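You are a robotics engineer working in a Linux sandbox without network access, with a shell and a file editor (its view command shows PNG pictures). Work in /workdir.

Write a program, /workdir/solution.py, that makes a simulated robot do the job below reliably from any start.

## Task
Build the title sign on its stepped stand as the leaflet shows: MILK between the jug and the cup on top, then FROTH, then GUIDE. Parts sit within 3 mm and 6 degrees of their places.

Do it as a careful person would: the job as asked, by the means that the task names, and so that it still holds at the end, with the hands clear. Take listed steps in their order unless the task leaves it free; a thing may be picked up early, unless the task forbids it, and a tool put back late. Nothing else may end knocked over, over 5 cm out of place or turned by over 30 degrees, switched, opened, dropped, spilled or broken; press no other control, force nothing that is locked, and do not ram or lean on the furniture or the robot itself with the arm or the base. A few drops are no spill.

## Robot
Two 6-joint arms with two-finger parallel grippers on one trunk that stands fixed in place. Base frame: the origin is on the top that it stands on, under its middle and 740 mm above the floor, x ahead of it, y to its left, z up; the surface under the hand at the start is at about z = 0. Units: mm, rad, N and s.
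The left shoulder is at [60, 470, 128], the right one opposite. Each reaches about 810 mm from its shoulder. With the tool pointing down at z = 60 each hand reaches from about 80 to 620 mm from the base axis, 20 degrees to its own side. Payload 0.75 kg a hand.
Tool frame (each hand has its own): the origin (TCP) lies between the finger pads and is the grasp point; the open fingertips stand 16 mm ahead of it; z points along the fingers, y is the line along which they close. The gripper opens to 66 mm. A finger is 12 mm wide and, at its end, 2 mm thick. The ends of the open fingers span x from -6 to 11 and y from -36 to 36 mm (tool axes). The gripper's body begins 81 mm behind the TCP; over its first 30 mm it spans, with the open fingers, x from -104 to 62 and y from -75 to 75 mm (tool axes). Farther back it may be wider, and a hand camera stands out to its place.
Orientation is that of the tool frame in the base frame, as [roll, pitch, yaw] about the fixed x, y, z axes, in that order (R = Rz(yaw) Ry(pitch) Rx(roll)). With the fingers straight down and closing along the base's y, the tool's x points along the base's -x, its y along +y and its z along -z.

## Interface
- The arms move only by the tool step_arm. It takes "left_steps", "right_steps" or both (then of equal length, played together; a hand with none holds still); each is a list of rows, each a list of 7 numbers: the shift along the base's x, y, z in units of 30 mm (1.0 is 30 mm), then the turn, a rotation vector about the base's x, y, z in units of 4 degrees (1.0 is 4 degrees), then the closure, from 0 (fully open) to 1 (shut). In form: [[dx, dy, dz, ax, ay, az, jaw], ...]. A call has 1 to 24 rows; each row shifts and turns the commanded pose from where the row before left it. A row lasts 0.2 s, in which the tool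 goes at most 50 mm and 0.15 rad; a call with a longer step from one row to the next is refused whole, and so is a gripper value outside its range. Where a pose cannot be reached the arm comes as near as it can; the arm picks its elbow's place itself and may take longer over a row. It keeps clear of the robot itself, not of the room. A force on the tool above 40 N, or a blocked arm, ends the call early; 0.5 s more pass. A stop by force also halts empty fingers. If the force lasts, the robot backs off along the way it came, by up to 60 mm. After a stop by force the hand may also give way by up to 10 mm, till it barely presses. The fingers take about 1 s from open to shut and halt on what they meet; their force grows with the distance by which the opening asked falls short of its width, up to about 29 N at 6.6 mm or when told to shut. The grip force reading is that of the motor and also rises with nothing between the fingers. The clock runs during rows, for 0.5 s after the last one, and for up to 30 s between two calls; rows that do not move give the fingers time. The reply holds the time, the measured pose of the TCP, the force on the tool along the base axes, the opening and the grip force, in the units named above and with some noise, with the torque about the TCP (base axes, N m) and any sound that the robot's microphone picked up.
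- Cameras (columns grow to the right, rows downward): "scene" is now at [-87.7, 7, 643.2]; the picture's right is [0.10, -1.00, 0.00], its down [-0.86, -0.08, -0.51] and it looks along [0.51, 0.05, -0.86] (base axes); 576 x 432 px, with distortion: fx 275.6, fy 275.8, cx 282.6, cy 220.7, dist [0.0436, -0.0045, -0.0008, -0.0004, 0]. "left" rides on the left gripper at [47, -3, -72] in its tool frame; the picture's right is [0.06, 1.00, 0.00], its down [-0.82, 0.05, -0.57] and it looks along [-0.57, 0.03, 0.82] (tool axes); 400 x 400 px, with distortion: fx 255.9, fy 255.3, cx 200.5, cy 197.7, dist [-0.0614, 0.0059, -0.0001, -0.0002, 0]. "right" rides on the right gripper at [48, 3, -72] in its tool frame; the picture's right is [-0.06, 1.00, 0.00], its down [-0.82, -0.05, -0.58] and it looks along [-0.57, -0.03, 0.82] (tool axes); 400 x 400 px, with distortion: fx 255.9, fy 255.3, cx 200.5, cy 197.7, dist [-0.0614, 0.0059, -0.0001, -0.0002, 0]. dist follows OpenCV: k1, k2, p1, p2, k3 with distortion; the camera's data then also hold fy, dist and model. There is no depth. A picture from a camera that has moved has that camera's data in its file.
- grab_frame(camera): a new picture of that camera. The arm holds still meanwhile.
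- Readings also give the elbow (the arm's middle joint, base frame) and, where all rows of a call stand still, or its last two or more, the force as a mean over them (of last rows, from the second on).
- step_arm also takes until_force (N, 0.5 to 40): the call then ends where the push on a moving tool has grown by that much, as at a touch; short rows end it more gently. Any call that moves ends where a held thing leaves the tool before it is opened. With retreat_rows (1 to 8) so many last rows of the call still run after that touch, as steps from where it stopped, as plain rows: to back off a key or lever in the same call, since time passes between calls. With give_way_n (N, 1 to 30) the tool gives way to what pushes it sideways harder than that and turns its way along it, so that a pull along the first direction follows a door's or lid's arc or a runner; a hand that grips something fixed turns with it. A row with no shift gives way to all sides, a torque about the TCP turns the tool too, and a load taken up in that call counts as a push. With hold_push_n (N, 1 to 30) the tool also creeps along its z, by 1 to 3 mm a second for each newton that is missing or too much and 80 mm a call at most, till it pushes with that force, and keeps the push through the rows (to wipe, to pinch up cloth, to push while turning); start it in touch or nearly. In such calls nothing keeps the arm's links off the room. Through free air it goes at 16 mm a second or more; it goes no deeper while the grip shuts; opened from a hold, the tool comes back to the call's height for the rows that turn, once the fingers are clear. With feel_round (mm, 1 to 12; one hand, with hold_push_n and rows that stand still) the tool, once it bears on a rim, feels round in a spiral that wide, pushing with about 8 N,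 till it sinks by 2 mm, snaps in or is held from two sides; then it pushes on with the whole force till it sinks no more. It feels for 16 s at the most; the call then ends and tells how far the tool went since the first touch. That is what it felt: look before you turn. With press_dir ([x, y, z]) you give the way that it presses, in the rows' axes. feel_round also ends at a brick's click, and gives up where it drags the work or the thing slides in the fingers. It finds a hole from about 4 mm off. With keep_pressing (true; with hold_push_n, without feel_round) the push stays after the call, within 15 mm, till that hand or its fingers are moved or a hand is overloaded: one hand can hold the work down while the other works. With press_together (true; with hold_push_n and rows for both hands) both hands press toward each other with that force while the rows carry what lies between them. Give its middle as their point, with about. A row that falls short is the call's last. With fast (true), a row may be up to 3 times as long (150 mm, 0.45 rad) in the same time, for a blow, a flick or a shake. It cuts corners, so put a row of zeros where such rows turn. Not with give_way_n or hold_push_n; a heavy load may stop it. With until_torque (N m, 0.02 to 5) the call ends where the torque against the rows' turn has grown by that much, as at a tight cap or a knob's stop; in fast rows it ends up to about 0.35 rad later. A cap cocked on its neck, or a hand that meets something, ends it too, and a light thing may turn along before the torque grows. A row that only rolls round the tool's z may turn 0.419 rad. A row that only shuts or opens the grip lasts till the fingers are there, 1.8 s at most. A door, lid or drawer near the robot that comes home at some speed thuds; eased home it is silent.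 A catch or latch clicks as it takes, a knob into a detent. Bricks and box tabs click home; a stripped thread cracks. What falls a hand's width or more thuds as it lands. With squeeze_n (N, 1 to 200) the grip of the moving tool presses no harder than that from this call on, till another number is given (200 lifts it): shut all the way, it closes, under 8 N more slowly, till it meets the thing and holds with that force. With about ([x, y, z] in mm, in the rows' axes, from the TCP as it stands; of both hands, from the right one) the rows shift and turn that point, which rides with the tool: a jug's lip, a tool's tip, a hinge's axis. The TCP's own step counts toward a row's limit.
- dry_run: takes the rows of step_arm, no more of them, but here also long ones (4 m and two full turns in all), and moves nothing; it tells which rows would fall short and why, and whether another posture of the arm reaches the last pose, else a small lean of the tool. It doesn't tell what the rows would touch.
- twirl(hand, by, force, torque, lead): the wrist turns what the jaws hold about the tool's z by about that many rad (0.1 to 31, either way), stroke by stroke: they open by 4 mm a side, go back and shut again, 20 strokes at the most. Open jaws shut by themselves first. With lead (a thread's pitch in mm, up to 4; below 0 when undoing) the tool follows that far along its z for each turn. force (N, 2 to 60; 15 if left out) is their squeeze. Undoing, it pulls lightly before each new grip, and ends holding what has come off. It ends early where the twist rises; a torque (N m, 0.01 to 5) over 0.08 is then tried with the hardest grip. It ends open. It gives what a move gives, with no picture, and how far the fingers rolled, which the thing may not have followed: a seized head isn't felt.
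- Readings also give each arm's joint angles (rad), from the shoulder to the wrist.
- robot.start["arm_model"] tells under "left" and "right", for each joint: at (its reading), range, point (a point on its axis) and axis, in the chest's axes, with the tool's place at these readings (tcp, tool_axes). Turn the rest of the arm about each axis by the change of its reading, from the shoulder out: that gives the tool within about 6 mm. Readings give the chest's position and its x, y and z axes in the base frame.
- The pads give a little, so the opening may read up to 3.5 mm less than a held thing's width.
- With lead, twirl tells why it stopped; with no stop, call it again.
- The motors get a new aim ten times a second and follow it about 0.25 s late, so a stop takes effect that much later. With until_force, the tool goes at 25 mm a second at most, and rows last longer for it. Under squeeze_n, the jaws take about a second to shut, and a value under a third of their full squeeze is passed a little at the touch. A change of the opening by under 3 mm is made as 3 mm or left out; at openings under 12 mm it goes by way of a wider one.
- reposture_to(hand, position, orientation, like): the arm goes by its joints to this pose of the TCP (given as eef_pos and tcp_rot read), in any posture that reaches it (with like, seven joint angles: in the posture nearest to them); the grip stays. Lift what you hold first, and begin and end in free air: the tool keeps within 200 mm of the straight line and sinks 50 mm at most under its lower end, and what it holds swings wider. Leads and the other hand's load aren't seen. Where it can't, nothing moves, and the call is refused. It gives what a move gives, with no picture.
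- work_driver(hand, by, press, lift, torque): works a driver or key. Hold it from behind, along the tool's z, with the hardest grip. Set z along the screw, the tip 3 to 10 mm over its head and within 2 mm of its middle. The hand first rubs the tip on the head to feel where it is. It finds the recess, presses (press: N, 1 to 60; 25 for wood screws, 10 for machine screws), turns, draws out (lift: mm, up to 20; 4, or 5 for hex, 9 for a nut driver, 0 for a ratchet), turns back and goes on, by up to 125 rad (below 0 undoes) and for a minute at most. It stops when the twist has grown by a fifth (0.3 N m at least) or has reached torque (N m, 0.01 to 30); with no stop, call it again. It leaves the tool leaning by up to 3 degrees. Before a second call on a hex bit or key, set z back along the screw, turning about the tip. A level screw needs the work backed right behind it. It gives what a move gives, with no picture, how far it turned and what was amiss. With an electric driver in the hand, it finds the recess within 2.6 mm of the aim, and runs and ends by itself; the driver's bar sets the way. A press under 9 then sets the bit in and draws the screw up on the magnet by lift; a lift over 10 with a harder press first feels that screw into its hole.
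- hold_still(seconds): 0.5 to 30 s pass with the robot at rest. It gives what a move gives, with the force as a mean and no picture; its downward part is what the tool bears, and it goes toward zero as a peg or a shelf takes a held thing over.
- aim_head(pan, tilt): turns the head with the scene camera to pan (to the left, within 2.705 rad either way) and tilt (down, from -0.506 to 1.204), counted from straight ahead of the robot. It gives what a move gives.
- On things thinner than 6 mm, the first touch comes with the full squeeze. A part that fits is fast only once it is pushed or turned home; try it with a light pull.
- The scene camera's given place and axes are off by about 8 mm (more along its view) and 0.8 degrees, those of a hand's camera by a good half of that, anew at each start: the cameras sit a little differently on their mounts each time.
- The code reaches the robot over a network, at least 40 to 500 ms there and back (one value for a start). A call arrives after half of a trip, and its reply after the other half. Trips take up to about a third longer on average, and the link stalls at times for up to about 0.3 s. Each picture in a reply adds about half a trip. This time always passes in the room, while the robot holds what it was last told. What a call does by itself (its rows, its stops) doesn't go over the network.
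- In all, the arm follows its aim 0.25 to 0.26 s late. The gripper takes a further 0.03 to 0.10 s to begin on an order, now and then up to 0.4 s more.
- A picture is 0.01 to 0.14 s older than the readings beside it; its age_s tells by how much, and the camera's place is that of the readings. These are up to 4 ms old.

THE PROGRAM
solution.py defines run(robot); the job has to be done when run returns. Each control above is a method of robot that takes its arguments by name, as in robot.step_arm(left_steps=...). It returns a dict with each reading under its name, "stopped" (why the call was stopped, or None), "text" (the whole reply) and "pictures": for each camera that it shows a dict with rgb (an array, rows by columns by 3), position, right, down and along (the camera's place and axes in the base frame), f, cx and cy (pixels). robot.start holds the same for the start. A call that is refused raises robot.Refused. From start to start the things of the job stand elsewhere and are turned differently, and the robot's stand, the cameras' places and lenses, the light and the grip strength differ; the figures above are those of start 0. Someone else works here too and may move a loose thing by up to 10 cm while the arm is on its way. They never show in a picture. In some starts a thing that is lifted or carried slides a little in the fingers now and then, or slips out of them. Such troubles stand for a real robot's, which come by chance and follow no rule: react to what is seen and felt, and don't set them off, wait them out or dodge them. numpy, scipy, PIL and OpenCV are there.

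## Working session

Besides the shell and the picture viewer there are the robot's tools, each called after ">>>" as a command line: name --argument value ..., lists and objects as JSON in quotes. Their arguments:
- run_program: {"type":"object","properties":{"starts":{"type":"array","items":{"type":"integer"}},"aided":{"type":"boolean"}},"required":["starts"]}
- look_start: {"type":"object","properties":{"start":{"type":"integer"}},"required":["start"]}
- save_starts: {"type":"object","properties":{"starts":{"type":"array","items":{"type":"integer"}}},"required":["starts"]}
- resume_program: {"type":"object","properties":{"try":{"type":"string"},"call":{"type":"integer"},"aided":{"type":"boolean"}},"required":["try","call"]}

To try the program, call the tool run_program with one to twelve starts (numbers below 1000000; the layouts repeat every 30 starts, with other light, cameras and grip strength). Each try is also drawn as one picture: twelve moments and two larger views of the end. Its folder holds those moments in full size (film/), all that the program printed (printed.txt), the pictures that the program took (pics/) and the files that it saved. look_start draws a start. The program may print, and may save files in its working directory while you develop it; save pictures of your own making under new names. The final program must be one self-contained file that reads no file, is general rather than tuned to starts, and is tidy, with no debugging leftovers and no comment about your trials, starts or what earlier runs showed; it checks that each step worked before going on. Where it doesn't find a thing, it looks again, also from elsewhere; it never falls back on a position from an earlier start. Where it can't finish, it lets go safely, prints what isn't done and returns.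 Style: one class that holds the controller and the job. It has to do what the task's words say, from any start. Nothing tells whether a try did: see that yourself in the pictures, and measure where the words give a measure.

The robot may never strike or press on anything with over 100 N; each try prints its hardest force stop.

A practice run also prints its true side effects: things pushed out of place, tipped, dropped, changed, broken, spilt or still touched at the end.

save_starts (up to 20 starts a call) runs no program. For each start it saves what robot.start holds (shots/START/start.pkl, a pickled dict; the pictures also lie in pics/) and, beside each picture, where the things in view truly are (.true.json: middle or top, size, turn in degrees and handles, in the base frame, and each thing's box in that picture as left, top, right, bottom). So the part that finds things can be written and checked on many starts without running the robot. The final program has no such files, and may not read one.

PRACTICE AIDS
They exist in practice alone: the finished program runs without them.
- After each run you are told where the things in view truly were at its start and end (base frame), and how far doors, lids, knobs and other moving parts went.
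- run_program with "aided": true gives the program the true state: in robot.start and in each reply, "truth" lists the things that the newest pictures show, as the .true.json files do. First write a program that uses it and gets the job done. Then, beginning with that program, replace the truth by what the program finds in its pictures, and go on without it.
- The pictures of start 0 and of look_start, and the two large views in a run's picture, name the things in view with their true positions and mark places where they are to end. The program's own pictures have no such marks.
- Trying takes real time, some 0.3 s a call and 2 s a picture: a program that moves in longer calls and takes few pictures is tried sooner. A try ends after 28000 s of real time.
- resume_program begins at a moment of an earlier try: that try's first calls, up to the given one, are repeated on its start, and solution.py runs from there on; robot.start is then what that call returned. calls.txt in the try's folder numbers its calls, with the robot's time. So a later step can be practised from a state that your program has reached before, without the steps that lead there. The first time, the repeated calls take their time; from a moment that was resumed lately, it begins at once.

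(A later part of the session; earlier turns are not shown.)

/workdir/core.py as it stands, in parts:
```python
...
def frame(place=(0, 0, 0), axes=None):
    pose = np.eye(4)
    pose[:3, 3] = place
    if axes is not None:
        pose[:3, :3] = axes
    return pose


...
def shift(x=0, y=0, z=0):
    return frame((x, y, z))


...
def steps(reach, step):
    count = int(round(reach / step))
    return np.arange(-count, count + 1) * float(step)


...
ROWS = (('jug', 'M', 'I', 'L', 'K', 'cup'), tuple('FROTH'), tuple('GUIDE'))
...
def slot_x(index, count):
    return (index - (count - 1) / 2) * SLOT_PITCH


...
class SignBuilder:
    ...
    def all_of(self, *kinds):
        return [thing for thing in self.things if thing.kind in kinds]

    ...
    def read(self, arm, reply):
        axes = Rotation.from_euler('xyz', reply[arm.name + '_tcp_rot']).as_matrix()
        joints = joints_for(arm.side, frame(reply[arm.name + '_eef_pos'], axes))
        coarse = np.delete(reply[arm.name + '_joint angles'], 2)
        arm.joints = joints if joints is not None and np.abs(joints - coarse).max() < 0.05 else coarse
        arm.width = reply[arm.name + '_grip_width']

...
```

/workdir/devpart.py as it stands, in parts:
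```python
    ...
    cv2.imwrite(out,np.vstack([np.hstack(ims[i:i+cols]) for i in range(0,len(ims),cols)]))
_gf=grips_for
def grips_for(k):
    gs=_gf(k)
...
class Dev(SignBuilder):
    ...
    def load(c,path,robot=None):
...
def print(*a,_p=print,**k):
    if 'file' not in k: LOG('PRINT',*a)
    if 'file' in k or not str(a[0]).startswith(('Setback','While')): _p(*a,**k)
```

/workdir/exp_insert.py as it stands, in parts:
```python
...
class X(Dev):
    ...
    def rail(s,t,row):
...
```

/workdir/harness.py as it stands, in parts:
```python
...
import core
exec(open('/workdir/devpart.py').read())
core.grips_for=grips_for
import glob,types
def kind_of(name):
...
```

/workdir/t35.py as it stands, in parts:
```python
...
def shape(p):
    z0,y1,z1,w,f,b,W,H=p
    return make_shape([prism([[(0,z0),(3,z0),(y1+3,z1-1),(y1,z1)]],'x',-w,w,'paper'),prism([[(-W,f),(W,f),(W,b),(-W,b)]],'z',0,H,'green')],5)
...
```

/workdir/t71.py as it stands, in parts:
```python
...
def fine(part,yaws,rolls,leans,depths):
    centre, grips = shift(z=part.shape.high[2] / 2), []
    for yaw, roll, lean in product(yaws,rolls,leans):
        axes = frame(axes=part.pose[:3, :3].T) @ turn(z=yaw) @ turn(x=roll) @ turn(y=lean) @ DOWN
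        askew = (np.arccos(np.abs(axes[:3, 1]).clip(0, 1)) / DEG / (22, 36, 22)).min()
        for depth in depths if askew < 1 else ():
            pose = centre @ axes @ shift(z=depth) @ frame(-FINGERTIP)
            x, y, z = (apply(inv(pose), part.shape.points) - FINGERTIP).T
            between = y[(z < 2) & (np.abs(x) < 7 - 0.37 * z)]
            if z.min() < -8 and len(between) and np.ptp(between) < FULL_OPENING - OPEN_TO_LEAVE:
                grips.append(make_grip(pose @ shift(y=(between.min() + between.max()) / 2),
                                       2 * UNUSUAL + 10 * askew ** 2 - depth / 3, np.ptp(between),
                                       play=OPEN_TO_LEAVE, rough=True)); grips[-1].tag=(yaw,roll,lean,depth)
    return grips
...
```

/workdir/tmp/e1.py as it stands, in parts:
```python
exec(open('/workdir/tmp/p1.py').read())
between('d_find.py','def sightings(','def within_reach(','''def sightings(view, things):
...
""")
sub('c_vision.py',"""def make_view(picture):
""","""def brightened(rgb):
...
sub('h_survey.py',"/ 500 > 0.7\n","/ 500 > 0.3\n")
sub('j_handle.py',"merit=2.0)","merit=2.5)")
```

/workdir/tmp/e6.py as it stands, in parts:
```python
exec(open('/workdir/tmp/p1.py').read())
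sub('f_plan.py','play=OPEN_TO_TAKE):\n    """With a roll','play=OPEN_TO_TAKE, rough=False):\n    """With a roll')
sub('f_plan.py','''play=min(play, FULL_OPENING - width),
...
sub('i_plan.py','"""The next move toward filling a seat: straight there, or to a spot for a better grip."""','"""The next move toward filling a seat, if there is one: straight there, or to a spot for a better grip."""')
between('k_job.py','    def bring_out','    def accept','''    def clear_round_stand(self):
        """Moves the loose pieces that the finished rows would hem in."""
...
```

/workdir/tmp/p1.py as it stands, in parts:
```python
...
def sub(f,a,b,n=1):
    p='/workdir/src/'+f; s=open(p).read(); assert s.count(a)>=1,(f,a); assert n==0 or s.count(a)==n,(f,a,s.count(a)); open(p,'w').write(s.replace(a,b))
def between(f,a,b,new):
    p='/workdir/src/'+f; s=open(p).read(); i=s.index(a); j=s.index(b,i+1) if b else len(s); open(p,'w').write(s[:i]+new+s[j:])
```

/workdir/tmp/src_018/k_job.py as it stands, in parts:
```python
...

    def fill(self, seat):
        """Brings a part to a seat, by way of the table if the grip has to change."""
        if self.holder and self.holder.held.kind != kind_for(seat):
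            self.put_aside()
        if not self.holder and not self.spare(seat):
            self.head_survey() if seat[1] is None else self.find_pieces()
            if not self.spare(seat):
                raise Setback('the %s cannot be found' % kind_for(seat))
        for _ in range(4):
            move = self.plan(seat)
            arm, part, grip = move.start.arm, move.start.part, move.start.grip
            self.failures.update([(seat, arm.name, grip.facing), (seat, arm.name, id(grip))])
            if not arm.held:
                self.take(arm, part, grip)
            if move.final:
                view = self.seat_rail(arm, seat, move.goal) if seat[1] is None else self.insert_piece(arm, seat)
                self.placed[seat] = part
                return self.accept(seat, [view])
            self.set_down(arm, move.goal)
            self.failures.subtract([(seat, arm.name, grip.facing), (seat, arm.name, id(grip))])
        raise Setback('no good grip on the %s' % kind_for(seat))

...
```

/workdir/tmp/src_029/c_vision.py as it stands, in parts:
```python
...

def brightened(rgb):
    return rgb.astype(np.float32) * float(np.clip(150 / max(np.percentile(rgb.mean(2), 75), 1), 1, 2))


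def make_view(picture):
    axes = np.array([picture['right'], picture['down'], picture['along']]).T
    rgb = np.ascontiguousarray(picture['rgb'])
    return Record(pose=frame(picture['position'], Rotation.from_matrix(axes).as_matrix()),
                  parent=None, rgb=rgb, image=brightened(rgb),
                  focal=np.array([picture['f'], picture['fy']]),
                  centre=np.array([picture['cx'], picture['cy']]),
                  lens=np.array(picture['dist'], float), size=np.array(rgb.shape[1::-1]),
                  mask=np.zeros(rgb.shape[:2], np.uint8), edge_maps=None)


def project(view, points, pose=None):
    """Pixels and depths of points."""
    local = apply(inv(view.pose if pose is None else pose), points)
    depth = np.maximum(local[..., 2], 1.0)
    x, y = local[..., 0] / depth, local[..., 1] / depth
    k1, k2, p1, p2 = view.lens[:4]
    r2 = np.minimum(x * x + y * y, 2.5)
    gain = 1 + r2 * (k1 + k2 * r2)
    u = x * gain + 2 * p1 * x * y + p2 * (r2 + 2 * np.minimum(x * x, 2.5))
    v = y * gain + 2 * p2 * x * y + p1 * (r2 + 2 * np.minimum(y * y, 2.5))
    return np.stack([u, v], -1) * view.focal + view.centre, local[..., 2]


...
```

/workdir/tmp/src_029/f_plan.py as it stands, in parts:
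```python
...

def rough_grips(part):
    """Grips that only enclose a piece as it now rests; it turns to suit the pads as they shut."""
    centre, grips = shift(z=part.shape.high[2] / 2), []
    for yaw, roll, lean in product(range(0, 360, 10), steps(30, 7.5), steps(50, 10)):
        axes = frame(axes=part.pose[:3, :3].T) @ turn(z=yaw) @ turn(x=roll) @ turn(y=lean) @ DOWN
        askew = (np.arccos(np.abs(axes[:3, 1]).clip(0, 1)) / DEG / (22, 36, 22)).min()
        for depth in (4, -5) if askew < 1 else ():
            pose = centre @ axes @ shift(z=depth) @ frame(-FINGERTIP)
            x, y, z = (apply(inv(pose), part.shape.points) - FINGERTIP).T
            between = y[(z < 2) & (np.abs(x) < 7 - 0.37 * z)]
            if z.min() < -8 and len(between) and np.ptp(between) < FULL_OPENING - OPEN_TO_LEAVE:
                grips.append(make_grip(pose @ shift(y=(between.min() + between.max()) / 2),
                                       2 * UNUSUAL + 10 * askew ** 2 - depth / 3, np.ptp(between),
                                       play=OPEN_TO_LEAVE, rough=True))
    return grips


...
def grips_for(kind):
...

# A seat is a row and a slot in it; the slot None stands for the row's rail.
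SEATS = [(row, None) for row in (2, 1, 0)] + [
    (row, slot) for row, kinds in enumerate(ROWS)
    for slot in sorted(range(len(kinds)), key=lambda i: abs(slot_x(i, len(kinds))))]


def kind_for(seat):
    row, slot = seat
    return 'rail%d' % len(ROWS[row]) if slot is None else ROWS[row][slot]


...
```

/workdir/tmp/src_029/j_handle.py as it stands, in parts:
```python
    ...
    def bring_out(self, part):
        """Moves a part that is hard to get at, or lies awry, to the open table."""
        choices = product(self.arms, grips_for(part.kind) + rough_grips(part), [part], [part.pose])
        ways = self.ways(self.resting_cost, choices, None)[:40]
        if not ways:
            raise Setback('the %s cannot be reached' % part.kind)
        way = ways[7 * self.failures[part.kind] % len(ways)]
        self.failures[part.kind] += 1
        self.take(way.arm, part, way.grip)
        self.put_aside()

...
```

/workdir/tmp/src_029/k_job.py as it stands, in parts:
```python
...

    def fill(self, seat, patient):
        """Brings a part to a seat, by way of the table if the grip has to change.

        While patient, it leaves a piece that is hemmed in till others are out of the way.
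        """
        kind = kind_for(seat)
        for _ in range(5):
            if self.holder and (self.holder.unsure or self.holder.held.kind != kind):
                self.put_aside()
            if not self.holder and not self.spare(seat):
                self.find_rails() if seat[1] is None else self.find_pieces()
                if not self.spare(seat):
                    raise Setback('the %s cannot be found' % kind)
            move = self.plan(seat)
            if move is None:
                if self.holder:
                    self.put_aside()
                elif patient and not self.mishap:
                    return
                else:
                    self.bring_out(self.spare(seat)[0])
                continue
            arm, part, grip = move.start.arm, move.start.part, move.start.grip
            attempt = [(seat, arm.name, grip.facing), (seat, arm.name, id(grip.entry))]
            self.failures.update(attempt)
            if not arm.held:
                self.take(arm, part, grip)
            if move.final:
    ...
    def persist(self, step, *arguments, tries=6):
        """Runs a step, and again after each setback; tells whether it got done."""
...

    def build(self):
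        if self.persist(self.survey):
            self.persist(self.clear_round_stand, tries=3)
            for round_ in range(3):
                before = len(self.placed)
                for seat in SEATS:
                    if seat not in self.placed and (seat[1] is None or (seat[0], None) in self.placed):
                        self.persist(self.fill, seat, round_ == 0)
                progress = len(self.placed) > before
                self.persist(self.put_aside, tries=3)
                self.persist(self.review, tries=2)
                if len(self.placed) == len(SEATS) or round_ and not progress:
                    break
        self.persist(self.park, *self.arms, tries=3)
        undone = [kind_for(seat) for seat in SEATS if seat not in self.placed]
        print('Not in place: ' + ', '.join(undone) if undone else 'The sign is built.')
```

```bash
cd /workdir; cat > tmp/e2.py <<'E'
exec(open('/workdir/tmp/p1.py').read())
sub('f_plan.py','''def rough_grips(part):
    """Grips that only enclose a piece as it now rests; it turns to suit the pads as they shut."""
    centre, grips = shift(z=part.shape.high[2] / 2), []
    for yaw, roll, lean in product(range(0, 360, 10), steps(30, 7.5), steps(50, 10)):
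''','''def rough_grips(part, fine):
    """Grips that only enclose a piece as it now rests; it turns to suit the pads as they shut."""
    centre, grips = shift(z=part.shape.high[2] / 2), []
    step, depths = (5, (1, -4, -7)) if fine else (10, (4, -5))
    for yaw, roll, lean in product(range(0, 360, step), steps(30, min(step, 7.5)), steps(50, step)):
''')
sub('f_plan.py',"for depth in (4, -5) if askew < 1 else ():","for depth in depths if askew < 1 else ():")
between('f_plan.py',"# A seat is a row and a slot","def kind_for",'''# A seat is a row and a slot in it; the slot None stands for the row's rail.
# The leaflet's steps are the rails, then the rows from the top down.
LEAFLET_STEPS = [[(row, None) for row in (2, 1, 0)]] + [
    [(row, slot) for slot in sorted(range(len(kinds)), key=lambda i: abs(slot_x(i, len(kinds))))]
    for row, kinds in enumerate(ROWS)]
SEATS = sum(LEAFLET_STEPS, [])


''')
sub('j_handle.py','''        choices = product(self.arms, grips_for(part.kind) + rough_grips(part), [part], [part.pose])
        ways = self.ways(self.resting_cost, choices, None)[:40]
''','''        for fine in (False, True):
            choices = product(self.arms, grips_for(part.kind) + rough_grips(part, fine), [part], [part.pose])
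            ways = self.ways(self.resting_cost, choices, None)[:40]
            if len(ways) > 15:
                break
''')
sub('k_job.py','''    def fill(self, seat, patient):
        """Brings a part to a seat, by way of the table if the grip has to change.

        While patient, it leaves a piece that is hemmed in till others are out of the way.
        """
''','''    def fill(self, seat):
        """Brings a part to a seat, by way of the table if the grip has to change."""
''')
sub('k_job.py','''                elif patient and not self.mishap:
                    return
''','')
between('k_job.py',"    def build(self):",None,'''    def do_step(self, seats):
        """Fills the seats of one of the leaflet's steps; any that fail are tried again after the others."""
        for row, slot in seats * 2:
            if (row, slot) not in self.placed and (slot is None or (row, None) in self.placed):
                self.persist(self.fill, (row, slot), tries=5)

    def build(self):
        if self.persist(self.survey):
            self.persist(self.clear_round_stand, tries=3)
            for _ in range(3):
                before = len(self.placed)
                for seats in LEAFLET_STEPS:
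                    self.do_step(seats)
                progress = len(self.placed) > before
                self.persist(self.put_aside, tries=3)
                self.persist(self.review, tries=2)
                if len(self.placed) == len(SEATS) or not progress:
                    break
        self.persist(self.park, *self.arms, tries=3)
        undone = [kind_for(seat) for seat in SEATS if seat not in self.placed]
        print('Not in place: ' + ', '.join(undone) if undone else 'The sign is built.')
''')
between('c_vision.py','def brightened','def project','''def brightened(rgb):
    return rgb.astype(np.float32) * float(np.clip(150 / max(np.percentile(rgb.mean(2), 75), 1), 1, 2))


def make_view(picture):
    axes = np.array([picture['right'], picture['down'], picture['along']]).T
    image = brightened(np.ascontiguousarray(picture['rgb']))
    return Record(pose=frame(picture['position'], Rotation.from_matrix(axes).as_matrix()),
                  focal=np.array([picture['f'], picture['fy']]), centre=np.array([picture['cx'], picture['cy']]),
                  lens=np.array(picture['dist'], float), size=np.array(image.shape[1::-1]),
                  image=image, mask=np.zeros(image.shape[:2], np.uint8), parent=None, edge_maps=None)


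''')
p='/workdir/devpart.py'; s=open(p).read()
s=s.replace("_gf=grips_for\n","_mv=make_view\ndef make_view(p):\n    v=_mv(p); v.rgb=np.ascontiguousarray(p['rgb']); return v\n_gf=grips_for\n",1); open(p,'w').write(s)
p='/workdir/harness.py'; s=open(p).read()
s=s.replace("core.grips_for=grips_for\n","core.grips_for=grips_for; core.make_view=make_view\n",1); open(p,'w').write(s)
E
python tmp/e2.py; ./build.sh main_full.py; cat > t72.py <<'E'
from harness import *
import time,types
for f in ('029_start151/v025','029_start151/v194','028_start121/v030'):
    s,v=Dev.load('runs/%s.pkl'%f,types.SimpleNamespace(dry_run=lambda **k:{'text':''})); s.__class__=SignBuilder
    part=s.all_of('cup')[0]; t0=time.time()
    w=s.ways(s.resting_cost,product(s.arms,grips_for('cup')+rough_grips(part,True),[part],[part.pose]),None); print(f,len(w),[round(float(x.cost),1) for x in w[:22:7]],'%.0fs'%(time.time()-t0))
E
python t72.py; tail -32 src/k_job.py; python -m pyflakes core.py 2>&1 | head; awk 'length>120' core.py | wc -l
```

```text
029_start151/v025 19 [53.0, 58.9, 62.0] 37s
029_start151/v194 42 [50.6, 53.8, 56.3, 58.1] 37s
028_start121/v030 22 [52.8, 57.7, 61.3, 69.0] 39s
        self.head_survey()
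        views = []
        for arm, x in product(self.arms, (70, 0)):
            views.append(self.look_at(apply(self.stand.pose, (-x * arm.side, 0, 95)), 210,
                                      heading(self.stand.pose) + 90 - 20 * arm.side, 42, [arm]))
        for seat in [seat for seat in self.placed if seat[1] is not None]:
            try:
                self.accept(seat, views)
            except Setback as setback:
                print('Setback:', setback)

    def do_step(self, seats):
        """Fills the seats of one of the leaflet's steps; any that fail are tried again after the others."""
        for row, slot in seats * 2:
            if (row, slot) not in self.placed and (slot is None or (row, None) in self.placed):
                self.persist(self.fill, (row, slot), tries=5)

    def build(self):
        if self.persist(self.survey):
            self.persist(self.clear_round_stand, tries=3)
            for _ in range(3):
                before = len(self.placed)
                for seats in LEAFLET_STEPS:
                    self.do_step(seats)
                progress = len(self.placed) > before
                self.persist(self.put_aside, tries=3)
                self.persist(self.review, tries=2)
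                if len(self.placed) == len(SEATS) or not progress:
                    break
        self.persist(self.park, *self.arms, tries=3)
        undone = [kind_for(seat) for seat in SEATS if seat not in self.placed]
        print('Not in place: ' + ', '.join(undone) if undone else 'The sign is built.')
python3.13: No module named pyflakes
0
```

>>> run_program --starts '[181,185,191,197,199,200,201,203,204,208,209,211]'

```text
start 181: the program ran to its end; ended at 1300 s after 695 calls; force stops 0; side effects: none; picture: runs/030_start181/film.png
truly, at the start (base frame, mm): stepped sign stand middle [426.0, -98.0, 59.0], turned -92.0 degrees; five-slot rail middle [215.0, 70.0, 8.0], turned -90.0 degrees; letter g middle [384.0, 149.0, 37.0], turned -94.0 degrees; letter u middle [392.0, -345.0, 38.0], turned -86.0 degrees; letter i middle [331.0, 199.0, 38.0], turned -94.0 degrees; letter d middle [394.0, 287.0, 38.0], turned -94.0 degrees; letter e middle [390.0, 241.0, 38.0], turned -94.0 degrees; five-slot rail middle [117.0, -104.0, 8.0], turned -101.0 degrees; letter f middle [387.0, 195.0, 38.0], turned -94.0 degrees; letter r middle [411.0, -508.0, 29.0], turned -136.0 degrees; letter o middle [451.0, -387.0, 37.0], turned -86.0 degrees; letter t middle [389.0, -299.0, 38.0], turned -86.0 degrees; letter h middle [338.0, 291.0, 38.0], turned -94.0 degrees; six-slot rail middle [296.0, -124.0, 8.0], turned -93.0 degrees; wooden jug picture middle [244.0, -264.0, 29.0], turned 104.0 degrees; letter m middle [448.0, -341.0, 38.0], turned -86.0 degrees
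truly, at the end (base frame, mm): stepped sign stand middle [427.0, -98.0, 59.0], turned -92.0 degrees; five-slot rail middle [422.0, -98.0, 68.0], turned -92.0 degrees; letter g middle [372.0, -14.0, 47.0], turned -92.0 degrees; letter u middle [371.0, -55.0, 48.0], turned -92.0 degrees; letter i middle [370.0, -96.0, 48.0], turned -92.0 degrees; letter d middle [369.0, -137.0, 48.0], turned -91.0 degrees; letter e middle [367.0, -178.0, 48.0], turned -92.0 degrees; five-slot rail middle [370.0, -96.0, 22.0], turned -92.0 degrees; letter f middle [424.0, -16.0, 94.0], turned -91.0 degrees; letter r middle [423.0, -57.0, 94.0], turned -92.0 degrees; letter o middle [422.0, -98.0, 93.0], turned -92.0 degrees; letter t middle [420.0, -139.0, 94.0], turned -92.0 degrees; letter h middle [419.0, -180.0, 94.0], turned -92.0 degrees; six-slot rail middle [474.0, -99.0, 114.0], turned -92.0 degrees; wooden jug picture middle [477.0, 3.0, 140.0], turned -92.0 degrees; letter m middle [475.0, -38.0, 140.0], turned -92.0 degrees
The sign is built.
t 1299.8 calls 695 views 213 cpu 220

start 185: the program ran to its end; ended at 1232 s after 720 calls; force stops 0; side effects: none; picture: runs/030_start185/film.png
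truly, at the start (base frame, mm): stepped sign stand middle [408.0, -101.0, 59.0], turned -97.0 degrees; five-slot rail middle [204.0, 136.0, 8.0], turned 160.0 degrees; letter g middle [453.0, 161.0, 37.0], turned -100.0 degrees; letter u middle [403.0, -351.0, 38.0], turned -94.0 degrees; letter i middle [406.0, 216.0, 38.0], turned -100.0 degrees; letter d middle [478.0, 297.0, 38.0], turned -100.0 degrees; letter e middle [469.0, 251.0, 38.0], turned -100.0 degrees; five-slot rail middle [166.0, -107.0, 8.0], turned -94.0 degrees; letter f middle [461.0, 206.0, 38.0], turned -100.0 degrees; letter t middle [406.0, -306.0, 38.0], turned -94.0 degrees; letter h middle [423.0, 307.0, 38.0], turned -100.0 degrees; six-slot rail middle [263.0, -167.0, 8.0], turned -95.0 degrees; letter m middle [459.0, -355.0, 38.0], turned -94.0 degrees; letter i middle [414.0, 262.0, 38.0], turned -100.0 degrees; letter l middle [462.0, -309.0, 38.0], turned -94.0 degrees; letter k middle [398.0, 171.0, 38.0], turned -100.0 degrees
truly, at the end (base frame, mm): stepped sign stand middle [408.0, -101.0, 59.0], turned -97.0 degrees; five-slot rail middle [404.0, -100.0, 68.0], turned 84.0 degrees; letter g middle [361.0, -13.0, 47.0], turned -96.0 degrees; letter u middle [356.0, -53.0, 48.0], turned -97.0 degrees; letter i middle [458.0, -86.0, 140.0], turned -97.0 degrees; letter d middle [347.0, -135.0, 48.0], turned -96.0 degrees; letter e middle [342.0, -175.0, 48.0], turned -96.0 degrees; five-slot rail middle [352.0, -94.0, 22.0], turned -97.0 degrees; letter f middle [413.0, -19.0, 94.0], turned -96.0 degrees; letter r middle [409.0, -59.0, 94.0], turned -97.0 degrees; letter o middle [404.0, -100.0, 93.0], turned -96.0 degrees; letter t middle [399.0, -141.0, 94.0], turned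 -96.0 degrees; letter h middle [395.0, -181.0, 94.0], turned -96.0 degrees; six-slot rail middle [455.0, -106.0, 114.0], turned -97.0 degrees; wooden jug picture middle [467.0, -4.0, 140.0], turned -96.0 degrees; letter m middle [463.0, -45.0, 140.0], turned -96.0 degrees
The sign is built.
t 1231.6 calls 720 views 223 cpu 182

start 191: the program ran to its end; ended at 1469 s after 849 calls; force stops 0; side effects: none; picture: runs/030_start191/film.png
truly, at the start (base frame, mm): stepped sign stand middle [362.0, -30.0, 59.0], turned -84.0 degrees; five-slot rail middle [105.0, 40.0, 8.0], turned -89.0 degrees; letter g middle [430.0, 197.0, 37.0], turned -117.0 degrees; letter u middle [304.0, -281.0, 38.0], turned -99.0 degrees; letter i middle [401.0, 264.0, 38.0], turned -117.0 degrees; letter d middle [492.0, 321.0, 38.0], turned -117.0 degrees; letter e middle [471.0, 280.0, 38.0], turned -117.0 degrees; five-slot rail middle [94.0, -334.0, 8.0], turned 9.0 degrees; letter f middle [451.0, 239.0, 38.0], turned -117.0 degrees; letter r middle [415.0, -342.0, 29.0], turned 107.0 degrees; letter o middle [353.0, -335.0, 37.0], turned -99.0 degrees; letter t middle [312.0, -236.0, 38.0], turned -99.0 degrees; letter h middle [442.0, 346.0, 38.0], turned -117.0 degrees; six-slot rail middle [219.0, 63.0, 8.0], turned -99.0 degrees; wooden jug picture middle [186.0, -134.0, 29.0], turned -179.0 degrees; letter m middle [360.0, -290.0, 38.0], turned -99.0 degrees
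truly, at the end (base frame, mm): stepped sign stand middle [362.0, -30.0, 59.0], turned -84.0 degrees; five-slot rail middle [306.0, -37.0, 22.0], turned -84.0 degrees; letter g middle [298.0, 45.0, 47.0], turned -84.0 degrees; letter u middle [302.0, 4.0, 48.0], turned -84.0 degrees; letter i middle [407.0, -6.0, 140.0], turned -84.0 degrees; letter d middle [310.0, -77.0, 48.0], turned -85.0 degrees; letter e middle [314.0, -119.0, 48.0], turned -83.0 degrees; five-slot rail middle [358.0, -30.0, 68.0], turned -84.0 degrees; letter f middle [350.0, 51.0, 94.0], turned -84.0 degrees; letter r middle [354.0, 10.0, 94.0], turned -84.0 degrees; letter o middle [358.0, -31.0, 93.0], turned -85.0 degrees; letter t middle [361.0, -71.0, 94.0], turned -84.0 degrees; letter h middle [366.0, -112.0, 94.0], turned -84.0 degrees; six-slot rail middle [409.0, -26.0, 114.0], turned -84.0 degrees; wooden jug picture middle [399.0, 76.0, 140.0], turned -84.0 degrees; letter m middle [403.0, 36.0, 140.0], turned -83.0 degrees
The sign is built.
t 1468.9 calls 849 views 212 cpu 194

start 197: the program ran to its end; ended at 1048 s after 592 calls; force stops 0; side effects: none; picture: runs/030_start197/film.png
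truly, at the start (base frame, mm): stepped sign stand middle [348.0, -33.0, 59.0], turned -95.0 degrees; five-slot rail middle [151.0, 245.0, 8.0], turned 145.0 degrees; letter g middle [414.0, 204.0, 37.0], turned -85.0 degrees; letter u middle [383.0, -329.0, 38.0], turned -86.0 degrees; letter i middle [354.0, 244.0, 38.0], turned -85.0 degrees; letter d middle [401.0, 341.0, 38.0], turned -85.0 degrees; letter e middle [405.0, 295.0, 38.0], turned -85.0 degrees; five-slot rail middle [60.0, -221.0, 8.0], turned -80.0 degrees; letter f middle [410.0, 249.0, 38.0], turned -85.0 degrees; letter r middle [413.0, -524.0, 29.0], turned -54.0 degrees; letter o middle [442.0, -371.0, 37.0], turned -86.0 degrees; letter t middle [380.0, -283.0, 38.0], turned -86.0 degrees; letter h middle [345.0, 336.0, 38.0], turned -85.0 degrees; six-slot rail middle [215.0, -43.0, 8.0], turned -89.0 degrees; wooden jug picture middle [204.0, -288.0, 29.0], turned 89.0 degrees; letter m middle [439.0, -326.0, 38.0], turned -86.0 degrees
truly, at the end (base frame, mm): stepped sign stand middle [348.0, -33.0, 59.0], turned -95.0 degrees; five-slot rail middle [343.0, -32.0, 68.0], turned 85.0 degrees; letter g middle [298.0, 54.0, 47.0], turned -95.0 degrees; letter u middle [295.0, 13.0, 48.0], turned -95.0 degrees; letter i middle [291.0, -28.0, 48.0], turned -94.0 degrees; letter d middle [287.0, -69.0, 48.0], turned -95.0 degrees; letter e middle [283.0, -110.0, 48.0], turned -95.0 degrees; five-slot rail middle [291.0, -28.0, 22.0], turned -95.0 degrees; letter f middle [350.0, 50.0, 94.0], turned -95.0 degrees; letter r middle [346.0, 9.0, 94.0], turned -95.0 degrees; letter o middle [343.0, -32.0, 93.0], turned -95.0 degrees; letter t middle [339.0, -72.0, 94.0], turned -95.0 degrees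; letter h middle [335.0, -114.0, 94.0], turned -95.0 degrees; six-slot rail middle [394.0, -37.0, 114.0], turned -95.0 degrees; wooden jug picture middle [404.0, 65.0, 140.0], turned -94.0 degrees; letter m middle [400.0, 24.0, 140.0], turned -95.0 degrees
The sign is built.
t 1048.0 calls 592 views 179 cpu 144

start 199: the program ran to its end; ended at 1234 s after 719 calls; force stops 0; side effects: none; picture: runs/030_start199/film.png
truly, at the start (base frame, mm): stepped sign stand middle [430.0, -92.0, 59.0], turned -88.0 degrees; five-slot rail middle [144.0, -116.0, 8.0], turned 80.0 degrees; letter g middle [442.0, 120.0, 37.0], turned -90.0 degrees; letter u middle [395.0, -328.0, 38.0], turned -97.0 degrees; letter i middle [386.0, 166.0, 38.0], turned -90.0 degrees; letter d middle [442.0, 258.0, 38.0], turned -90.0 degrees; letter e middle [442.0, 212.0, 38.0], turned -90.0 degrees; five-slot rail middle [217.0, -237.0, 8.0], turned -91.0 degrees; letter f middle [442.0, 166.0, 38.0], turned -90.0 degrees; letter r middle [387.0, -481.0, 29.0], turned 168.0 degrees; letter o middle [445.0, -380.0, 37.0], turned -97.0 degrees; letter t middle [401.0, -282.0, 38.0], turned -97.0 degrees; letter h middle [386.0, 258.0, 38.0], turned -90.0 degrees; six-slot rail middle [283.0, -131.0, 8.0], turned -95.0 degrees; wooden jug picture middle [314.0, -328.0, 29.0], turned -5.0 degrees; letter m middle [451.0, -335.0, 38.0], turned -97.0 degrees
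truly, at the end (base frame, mm): stepped sign stand middle [430.0, -92.0, 59.0], turned -88.0 degrees; five-slot rail middle [426.0, -92.0, 68.0], turned -88.0 degrees; letter g middle [371.0, -12.0, 47.0], turned -88.0 degrees; letter u middle [372.0, -53.0, 48.0], turned -88.0 degrees; letter i middle [477.0, -70.0, 140.0], turned -88.0 degrees; letter d middle [375.0, -135.0, 48.0], turned -88.0 degrees; letter e middle [376.0, -176.0, 48.0], turned -88.0 degrees; five-slot rail middle [373.0, -94.0, 22.0], turned -88.0 degrees; letter f middle [423.0, -11.0, 94.0], turned -88.0 degrees; letter r middle [424.0, -52.0, 94.0], turned -88.0 degrees; letter o middle [426.0, -92.0, 93.0], turned -88.0 degrees; letter t middle [427.0, -133.0, 94.0], turned -88.0 degrees; letter h middle [429.0, -174.0, 94.0], turned -88.0 degrees; six-slot rail middle [478.0, -90.0, 114.0], turned -88.0 degrees; wooden jug picture middle [475.0, 13.0, 140.0], turned -88.0 degrees; letter m middle [476.0, -28.0, 140.0], turned -88.0 degrees
The sign is built.
t 1233.7 calls 719 views 216 cpu 166

start 200: the program ran to its end; ended at 1125 s after 657 calls; force stops 0; side effects: none; picture: runs/030_start200/film.png
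truly, at the start (base frame, mm): stepped sign stand middle [344.0, -121.0, 59.0], turned -86.0 degrees; five-slot rail middle [139.0, 211.0, 8.0], turned -68.0 degrees; letter g middle [359.0, 71.0, 37.0], turned -102.0 degrees; letter u middle [342.0, -384.0, 38.0], turned -83.0 degrees; letter i middle [315.0, 128.0, 38.0], turned -102.0 degrees; letter d middle [389.0, 206.0, 38.0], turned -102.0 degrees; letter e middle [379.0, 161.0, 38.0], turned -102.0 degrees; five-slot rail middle [211.0, -445.0, 8.0], turned 91.0 degrees; letter f middle [369.0, 116.0, 38.0], turned -102.0 degrees; letter r middle [356.0, -589.0, 29.0], turned -35.0 degrees; letter o middle [403.0, -423.0, 37.0], turned -83.0 degrees; letter t middle [336.0, -339.0, 38.0], turned -83.0 degrees; letter h middle [334.0, 218.0, 38.0], turned -102.0 degrees; six-slot rail middle [194.0, -129.0, 8.0], turned -83.0 degrees; wooden jug picture middle [48.0, -195.0, 29.0], turned -176.0 degrees; letter m middle [397.0, -377.0, 38.0], turned -83.0 degrees
truly, at the end (base frame, mm): stepped sign stand middle [345.0, -121.0, 59.0], turned -86.0 degrees; five-slot rail middle [288.0, -125.0, 22.0], turned -86.0 degrees; letter g middle [283.0, -43.0, 47.0], turned -86.0 degrees; letter u middle [286.0, -84.0, 48.0], turned -86.0 degrees; letter i middle [390.0, -98.0, 140.0], turned -87.0 degrees; letter d middle [291.0, -166.0, 48.0], turned -86.0 degrees; letter e middle [294.0, -206.0, 48.0], turned -86.0 degrees; five-slot rail middle [340.0, -122.0, 68.0], turned -86.0 degrees; letter f middle [334.0, -40.0, 94.0], turned -86.0 degrees; letter r middle [337.0, -81.0, 94.0], turned -86.0 degrees; letter o middle [340.0, -122.0, 93.0], turned -86.0 degrees; letter t middle [343.0, -162.0,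 94.0], turned -86.0 degrees; letter h middle [346.0, -203.0, 94.0], turned -86.0 degrees; six-slot rail middle [392.0, -119.0, 114.0], turned -86.0 degrees; wooden jug picture middle [384.0, -16.0, 140.0], turned -86.0 degrees; letter m middle [388.0, -57.0, 140.0], turned -86.0 degrees
The sign is built.
t 1124.6 calls 657 views 185 cpu 152

start 201: the program ran to its end; ended at 1251 s after 718 calls; force stops 0; side effects: none; picture: runs/030_start201/film.png
truly, at the start (base frame, mm): stepped sign stand middle [372.0, -133.0, 59.0], turned -93.0 degrees; five-slot rail middle [149.0, 38.0, 8.0], turned -85.0 degrees; letter g middle [347.0, 84.0, 37.0], turned -79.0 degrees; letter u middle [269.0, -430.0, 38.0], turned -56.0 degrees; letter i middle [283.0, 119.0, 38.0], turned -79.0 degrees; letter d middle [322.0, 219.0, 38.0], turned -79.0 degrees; letter e middle [330.0, 174.0, 38.0], turned -79.0 degrees; five-slot rail middle [30.0, -206.0, 8.0], turned -87.0 degrees; letter f middle [338.0, 129.0, 38.0], turned -79.0 degrees; letter r middle [416.0, -600.0, 29.0], turned 157.0 degrees; letter o middle [341.0, -437.0, 37.0], turned -56.0 degrees; letter t middle [243.0, -391.0, 38.0], turned -56.0 degrees; letter h middle [267.0, 209.0, 38.0], turned -79.0 degrees; six-slot rail middle [248.0, -117.0, 8.0], turned -89.0 degrees; wooden jug picture middle [481.0, -415.0, 29.0], turned 127.0 degrees; letter m middle [315.0, -398.0, 38.0], turned -56.0 degrees
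truly, at the end (base frame, mm): stepped sign stand middle [373.0, -133.0, 59.0], turned -93.0 degrees; five-slot rail middle [316.0, -130.0, 22.0], turned -93.0 degrees; letter g middle [320.0, -49.0, 47.0], turned -92.0 degrees; letter u middle [318.0, -89.0, 48.0], turned -93.0 degrees; letter i middle [421.0, -114.0, 140.0], turned -93.0 degrees; letter d middle [314.0, -171.0, 48.0], turned -93.0 degrees; letter e middle [312.0, -212.0, 48.0], turned -93.0 degrees; five-slot rail middle [368.0, -132.0, 68.0], turned -93.0 degrees; letter f middle [372.0, -51.0, 94.0], turned -93.0 degrees; letter r middle [370.0, -91.0, 94.0], turned -93.0 degrees; letter o middle [368.0, -132.0, 93.0], turned -93.0 degrees; letter t middle [366.0, -173.0, 94.0], turned -92.0 degrees; letter h middle [364.0, -214.0, 94.0], turned -93.0 degrees; six-slot rail middle [420.0, -135.0, 114.0], turned -93.0 degrees; wooden jug picture middle [425.0, -33.0, 140.0], turned -94.0 degrees; letter m middle [423.0, -73.0, 140.0], turned -93.0 degrees
The sign is built.
t 1251.0 calls 718 views 198 cpu 156

start 203: the program ran to its end; ended at 1275 s after 692 calls; force stops 0; side effects: none; picture: runs/030_start203/film.png
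truly, at the start (base frame, mm): stepped sign stand middle [396.0, -79.0, 59.0], turned -84.0 degrees; five-slot rail middle [116.0, -158.0, 8.0], turned 70.0 degrees; letter g middle [361.0, 124.0, 37.0], turned -119.0 degrees; letter u middle [437.0, -318.0, 38.0], turned -98.0 degrees; letter i middle [334.0, 191.0, 38.0], turned -119.0 degrees; letter d middle [428.0, 245.0, 38.0], turned -119.0 degrees; letter e middle [406.0, 205.0, 38.0], turned -119.0 degrees; five-slot rail middle [217.0, -228.0, 8.0], turned -93.0 degrees; letter f middle [383.0, 164.0, 38.0], turned -119.0 degrees; letter o middle [486.0, -371.0, 37.0], turned -98.0 degrees; letter t middle [443.0, -272.0, 38.0], turned -98.0 degrees; letter h middle [379.0, 272.0, 38.0], turned -119.0 degrees; six-slot rail middle [275.0, -90.0, 8.0], turned -90.0 degrees; wooden jug picture middle [627.0, -407.0, 29.0], turned 92.0 degrees; letter m middle [492.0, -326.0, 38.0], turned -98.0 degrees; letter i middle [357.0, 232.0, 38.0], turned -119.0 degrees
truly, at the end (base frame, mm): stepped sign stand middle [396.0, -79.0, 59.0], turned -84.0 degrees; five-slot rail middle [339.0, -84.0, 22.0], turned 96.0 degrees; letter g middle [331.0, -3.0, 47.0], turned -85.0 degrees; letter u middle [335.0, -43.0, 48.0], turned -85.0 degrees; letter i middle [339.0, -84.0, 48.0], turned -84.0 degrees; letter d middle [343.0, -125.0, 48.0], turned -84.0 degrees; letter e middle [347.0, -165.0, 48.0], turned -84.0 degrees; five-slot rail middle [391.0, -79.0, 68.0], turned -84.0 degrees; letter f middle [383.0, 2.0, 94.0], turned -84.0 degrees; letter r middle [387.0, -38.0, 94.0], turned -84.0 degrees; letter o middle [391.0, -79.0, 93.0], turned -84.0 degrees; letter t middle [395.0, -120.0, 94.0], turned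 -84.0 degrees; letter h middle [399.0, -161.0, 94.0], turned -85.0 degrees; six-slot rail middle [444.0, -74.0, 114.0], turned -84.0 degrees; wooden jug picture middle [434.0, 28.0, 140.0], turned -84.0 degrees; letter m middle [438.0, -12.0, 140.0], turned -84.0 degrees
The sign is built.
t 1274.9 calls 692 views 213 cpu 176

start 204: the program ran to its end; ended at 1092 s after 802 calls; force stops 1, the hardest at 40 N; side effects: none; picture: runs/030_start204/film.png
truly, at the start (base frame, mm): stepped sign stand middle [257.0, 57.0, 59.0], turned -94.0 degrees; five-slot rail middle [111.0, 123.0, 8.0], turned 85.0 degrees; letter g middle [354.0, 314.0, 37.0], turned -63.0 degrees; letter u middle [226.0, -182.0, 38.0], turned -92.0 degrees; letter i middle [283.0, 330.0, 38.0], turned -63.0 degrees; letter d middle [291.0, 437.0, 38.0], turned -63.0 degrees; letter e middle [312.0, 396.0, 38.0], turned -63.0 degrees; five-slot rail middle [34.0, -203.0, 8.0], turned 63.0 degrees; letter f middle [333.0, 355.0, 38.0], turned -63.0 degrees; letter r middle [292.0, -356.0, 6.0], turned 3.0 degrees; letter o middle [280.0, -230.0, 37.0], turned -92.0 degrees; letter t middle [227.0, -136.0, 38.0], turned -92.0 degrees; letter h middle [241.0, 412.0, 38.0], turned -63.0 degrees; six-slot rail middle [-28.0, 231.0, 8.0], turned 94.0 degrees; wooden jug picture middle [375.0, -283.0, 29.0], turned -7.0 degrees; letter m middle [282.0, -184.0, 38.0], turned -92.0 degrees
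truly, at the end (base frame, mm): stepped sign stand middle [257.0, 57.0, 59.0], turned -94.0 degrees; five-slot rail middle [200.0, 60.0, 22.0], turned 86.0 degrees; letter g middle [207.0, 142.0, 47.0], turned -94.0 degrees; letter u middle [203.0, 102.0, 48.0], turned -95.0 degrees; letter i middle [200.0, 60.0, 48.0], turned -94.0 degrees; letter d middle [197.0, 20.0, 48.0], turned -94.0 degrees; letter e middle [194.0, -22.0, 48.0], turned -94.0 degrees; five-slot rail middle [252.0, 57.0, 68.0], turned 86.0 degrees; letter f middle [258.0, 138.0, 94.0], turned -94.0 degrees; letter r middle [255.0, 97.0, 94.0], turned -95.0 degrees; letter o middle [252.0, 57.0, 93.0], turned -94.0 degrees; letter t middle [249.0, 16.0, 94.0], turned -94.0 degrees; letter h middle [246.0, -25.0, 94.0], turned -94.0 degrees; six-slot rail middle [304.0, 54.0, 114.0], turned 86.0 degrees; wooden jug picture middle [312.0, 156.0, 140.0], turned -95.0 degrees; letter m middle [309.0, 115.0, 140.0], turned -95.0 degrees
The sign is built.
t 1091.7 calls 802 views 195 cpu 160

start 208: the program ran to its end; ended at 1424 s after 748 calls; force stops 0; side effects: none; picture: runs/030_start208/film.png
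truly, at the start (base frame, mm): stepped sign stand middle [416.0, 5.0, 59.0], turned -92.0 degrees; five-slot rail middle [145.0, 175.0, 8.0], turned -94.0 degrees; letter g middle [465.0, 280.0, 37.0], turned -56.0 degrees; letter u middle [408.0, -254.0, 38.0], turned -93.0 degrees; letter i middle [393.0, 287.0, 38.0], turned -56.0 degrees; letter d middle [389.0, 394.0, 38.0], turned -56.0 degrees; letter e middle [414.0, 356.0, 38.0], turned -56.0 degrees; five-slot rail middle [200.0, -182.0, 8.0], turned -102.0 degrees; letter f middle [440.0, 318.0, 38.0], turned -56.0 degrees; letter r middle [457.0, -435.0, 29.0], turned -107.0 degrees; letter o middle [462.0, -303.0, 37.0], turned -93.0 degrees; letter t middle [411.0, -208.0, 38.0], turned -93.0 degrees; letter h middle [342.0, 363.0, 38.0], turned -56.0 degrees; six-slot rail middle [280.0, -4.0, 8.0], turned -88.0 degrees; wooden jug picture middle [308.0, -315.0, 29.0], turned 78.0 degrees; letter m middle [464.0, -257.0, 38.0], turned -93.0 degrees
truly, at the end (base frame, mm): stepped sign stand middle [417.0, 4.0, 59.0], turned -92.0 degrees; five-slot rail middle [360.0, 5.0, 22.0], turned 89.0 degrees; letter g middle [362.0, 86.0, 47.0], turned -91.0 degrees; letter u middle [362.0, 46.0, 48.0], turned -92.0 degrees; letter i middle [360.0, 4.0, 48.0], turned -91.0 degrees; letter d middle [359.0, -37.0, 48.0], turned -91.0 degrees; letter e middle [359.0, -78.0, 48.0], turned -91.0 degrees; five-slot rail middle [412.0, 4.0, 68.0], turned 89.0 degrees; letter f middle [415.0, 86.0, 94.0], turned -91.0 degrees; letter r middle [413.0, 45.0, 94.0], turned -91.0 degrees; letter o middle [413.0, 4.0, 93.0], turned -91.0 degrees; letter t middle [411.0, -37.0, 94.0], turned -91.0 degrees; letter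 h middle [410.0, -78.0, 94.0], turned -92.0 degrees; six-slot rail middle [464.0, 2.0, 114.0], turned -92.0 degrees; wooden jug picture middle [466.0, 104.0, 140.0], turned -92.0 degrees; letter m middle [466.0, 63.0, 140.0], turned -91.0 degrees
The sign is built.
t 1424.1 calls 748 views 219 cpu 167

start 209: the program ran to its end; ended at 1268 s after 604 calls; force stops 0; side effects: none; picture: runs/030_start209/film.png
truly, at the start (base frame, mm): stepped sign stand middle [377.0, 14.0, 59.0], turned -116.0 degrees; five-slot rail middle [147.0, 185.0, 8.0], turned -107.0 degrees; letter g middle [378.0, 257.0, 37.0], turned -63.0 degrees; letter u middle [412.0, -246.0, 38.0], turned -83.0 degrees; letter i middle [307.0, 273.0, 38.0], turned -63.0 degrees; letter d middle [316.0, 380.0, 38.0], turned -63.0 degrees; letter e middle [336.0, 339.0, 38.0], turned -63.0 degrees; five-slot rail middle [189.0, -134.0, 8.0], turned -85.0 degrees; letter f middle [357.0, 298.0, 38.0], turned -63.0 degrees; letter r middle [479.0, -331.0, 38.0], turned -83.0 degrees; letter o middle [473.0, -285.0, 37.0], turned -83.0 degrees; letter t middle [407.0, -201.0, 38.0], turned -83.0 degrees; letter h middle [265.0, 355.0, 38.0], turned -63.0 degrees; six-slot rail middle [93.0, -151.0, 8.0], turned -96.0 degrees; wooden jug picture middle [532.0, -436.0, 29.0], turned 6.0 degrees; letter m middle [468.0, -240.0, 38.0], turned -83.0 degrees
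truly, at the end (base frame, mm): stepped sign stand middle [379.0, 12.0, 59.0], turned -115.0 degrees; five-slot rail middle [326.0, 36.0, 22.0], turned -115.0 degrees; letter g middle [361.0, 111.0, 47.0], turned -115.0 degrees; letter u middle [343.0, 74.0, 48.0], turned -114.0 degrees; letter i middle [326.0, 36.0, 48.0], turned -114.0 degrees; letter d middle [309.0, -2.0, 48.0], turned -115.0 degrees; letter e middle [292.0, -39.0, 48.0], turned -114.0 degrees; five-slot rail middle [374.0, 14.0, 68.0], turned -114.0 degrees; letter f middle [408.0, 88.0, 94.0], turned -114.0 degrees; letter r middle [391.0, 51.0, 94.0], turned -114.0 degrees; letter o middle [374.0, 14.0, 93.0], turned -114.0 degrees; letter t middle [357.0, -23.0, 94.0], turned -114.0 degrees; letter h middle [340.0, -61.0, 94.0], turned -114.0 degrees; six-slot rail middle [422.0, -8.0, 114.0], turned -115.0 degrees; wooden jug picture middle [465.0, 85.0, 140.0], turned -115.0 degrees; letter m middle [448.0, 48.0, 140.0], turned -115.0 degrees
The sign is built.
t 1267.5 calls 604 views 186 cpu 141

start 211: the program ran to its end; ended at 4285 s after 1846 calls; force stops 0; side effects: none; picture: runs/030_start211/film.png
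truly, at the start (base frame, mm): stepped sign stand middle [427.0, -98.0, 59.0], turned -92.0 degrees; five-slot rail middle [215.0, 70.0, 8.0], turned -90.0 degrees; letter g middle [384.0, 149.0, 37.0], turned -94.0 degrees; letter u middle [392.0, -345.0, 38.0], turned -86.0 degrees; letter i middle [331.0, 199.0, 38.0], turned -94.0 degrees; letter d middle [394.0, 287.0, 38.0], turned -94.0 degrees; letter e middle [390.0, 241.0, 38.0], turned -94.0 degrees; five-slot rail middle [117.0, -104.0, 8.0], turned -101.0 degrees; letter f middle [387.0, 195.0, 38.0], turned -94.0 degrees; letter r middle [412.0, -508.0, 29.0], turned -136.0 degrees; letter o middle [451.0, -387.0, 37.0], turned -86.0 degrees; letter t middle [389.0, -299.0, 38.0], turned -86.0 degrees; letter h middle [338.0, 291.0, 38.0], turned -94.0 degrees; six-slot rail middle [296.0, -124.0, 8.0], turned -93.0 degrees; wooden jug picture middle [244.0, -264.0, 29.0], turned 104.0 degrees; letter m middle [448.0, -341.0, 38.0], turned -86.0 degrees
truly, at the end (base frame, mm): stepped sign stand middle [427.0, -98.0, 59.0], turned -92.0 degrees; five-slot rail middle [422.0, -98.0, 68.0], turned -92.0 degrees; letter g middle [373.0, -13.0, 47.0], turned -92.0 degrees; letter u middle [372.0, -54.0, 48.0], turned -92.0 degrees; letter i middle [371.0, -96.0, 48.0], turned -92.0 degrees; letter d middle [369.0, -136.0, 48.0], turned -93.0 degrees; letter e middle [368.0, -177.0, 48.0], turned -92.0 degrees; five-slot rail middle [371.0, -95.0, 22.0], turned -92.0 degrees; letter f middle [425.0, -16.0, 94.0], turned -91.0 degrees; letter r middle [423.0, -57.0, 94.0], turned -92.0 degrees; letter o middle [423.0, -97.0, 93.0], turned -92.0 degrees; letter t middle [421.0, -138.0, 94.0], turned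 -92.0 degrees; letter h middle [420.0, -179.0, 94.0], turned -92.0 degrees; six-slot rail middle [474.0, -99.0, 114.0], turned -92.0 degrees; wooden jug picture middle [477.0, 4.0, 140.0], turned -92.0 degrees; letter m middle [476.0, -37.0, 140.0], turned -92.0 degrees
Not in place: cup
t 4284.6 calls 1846 views 677 cpu 1052
```

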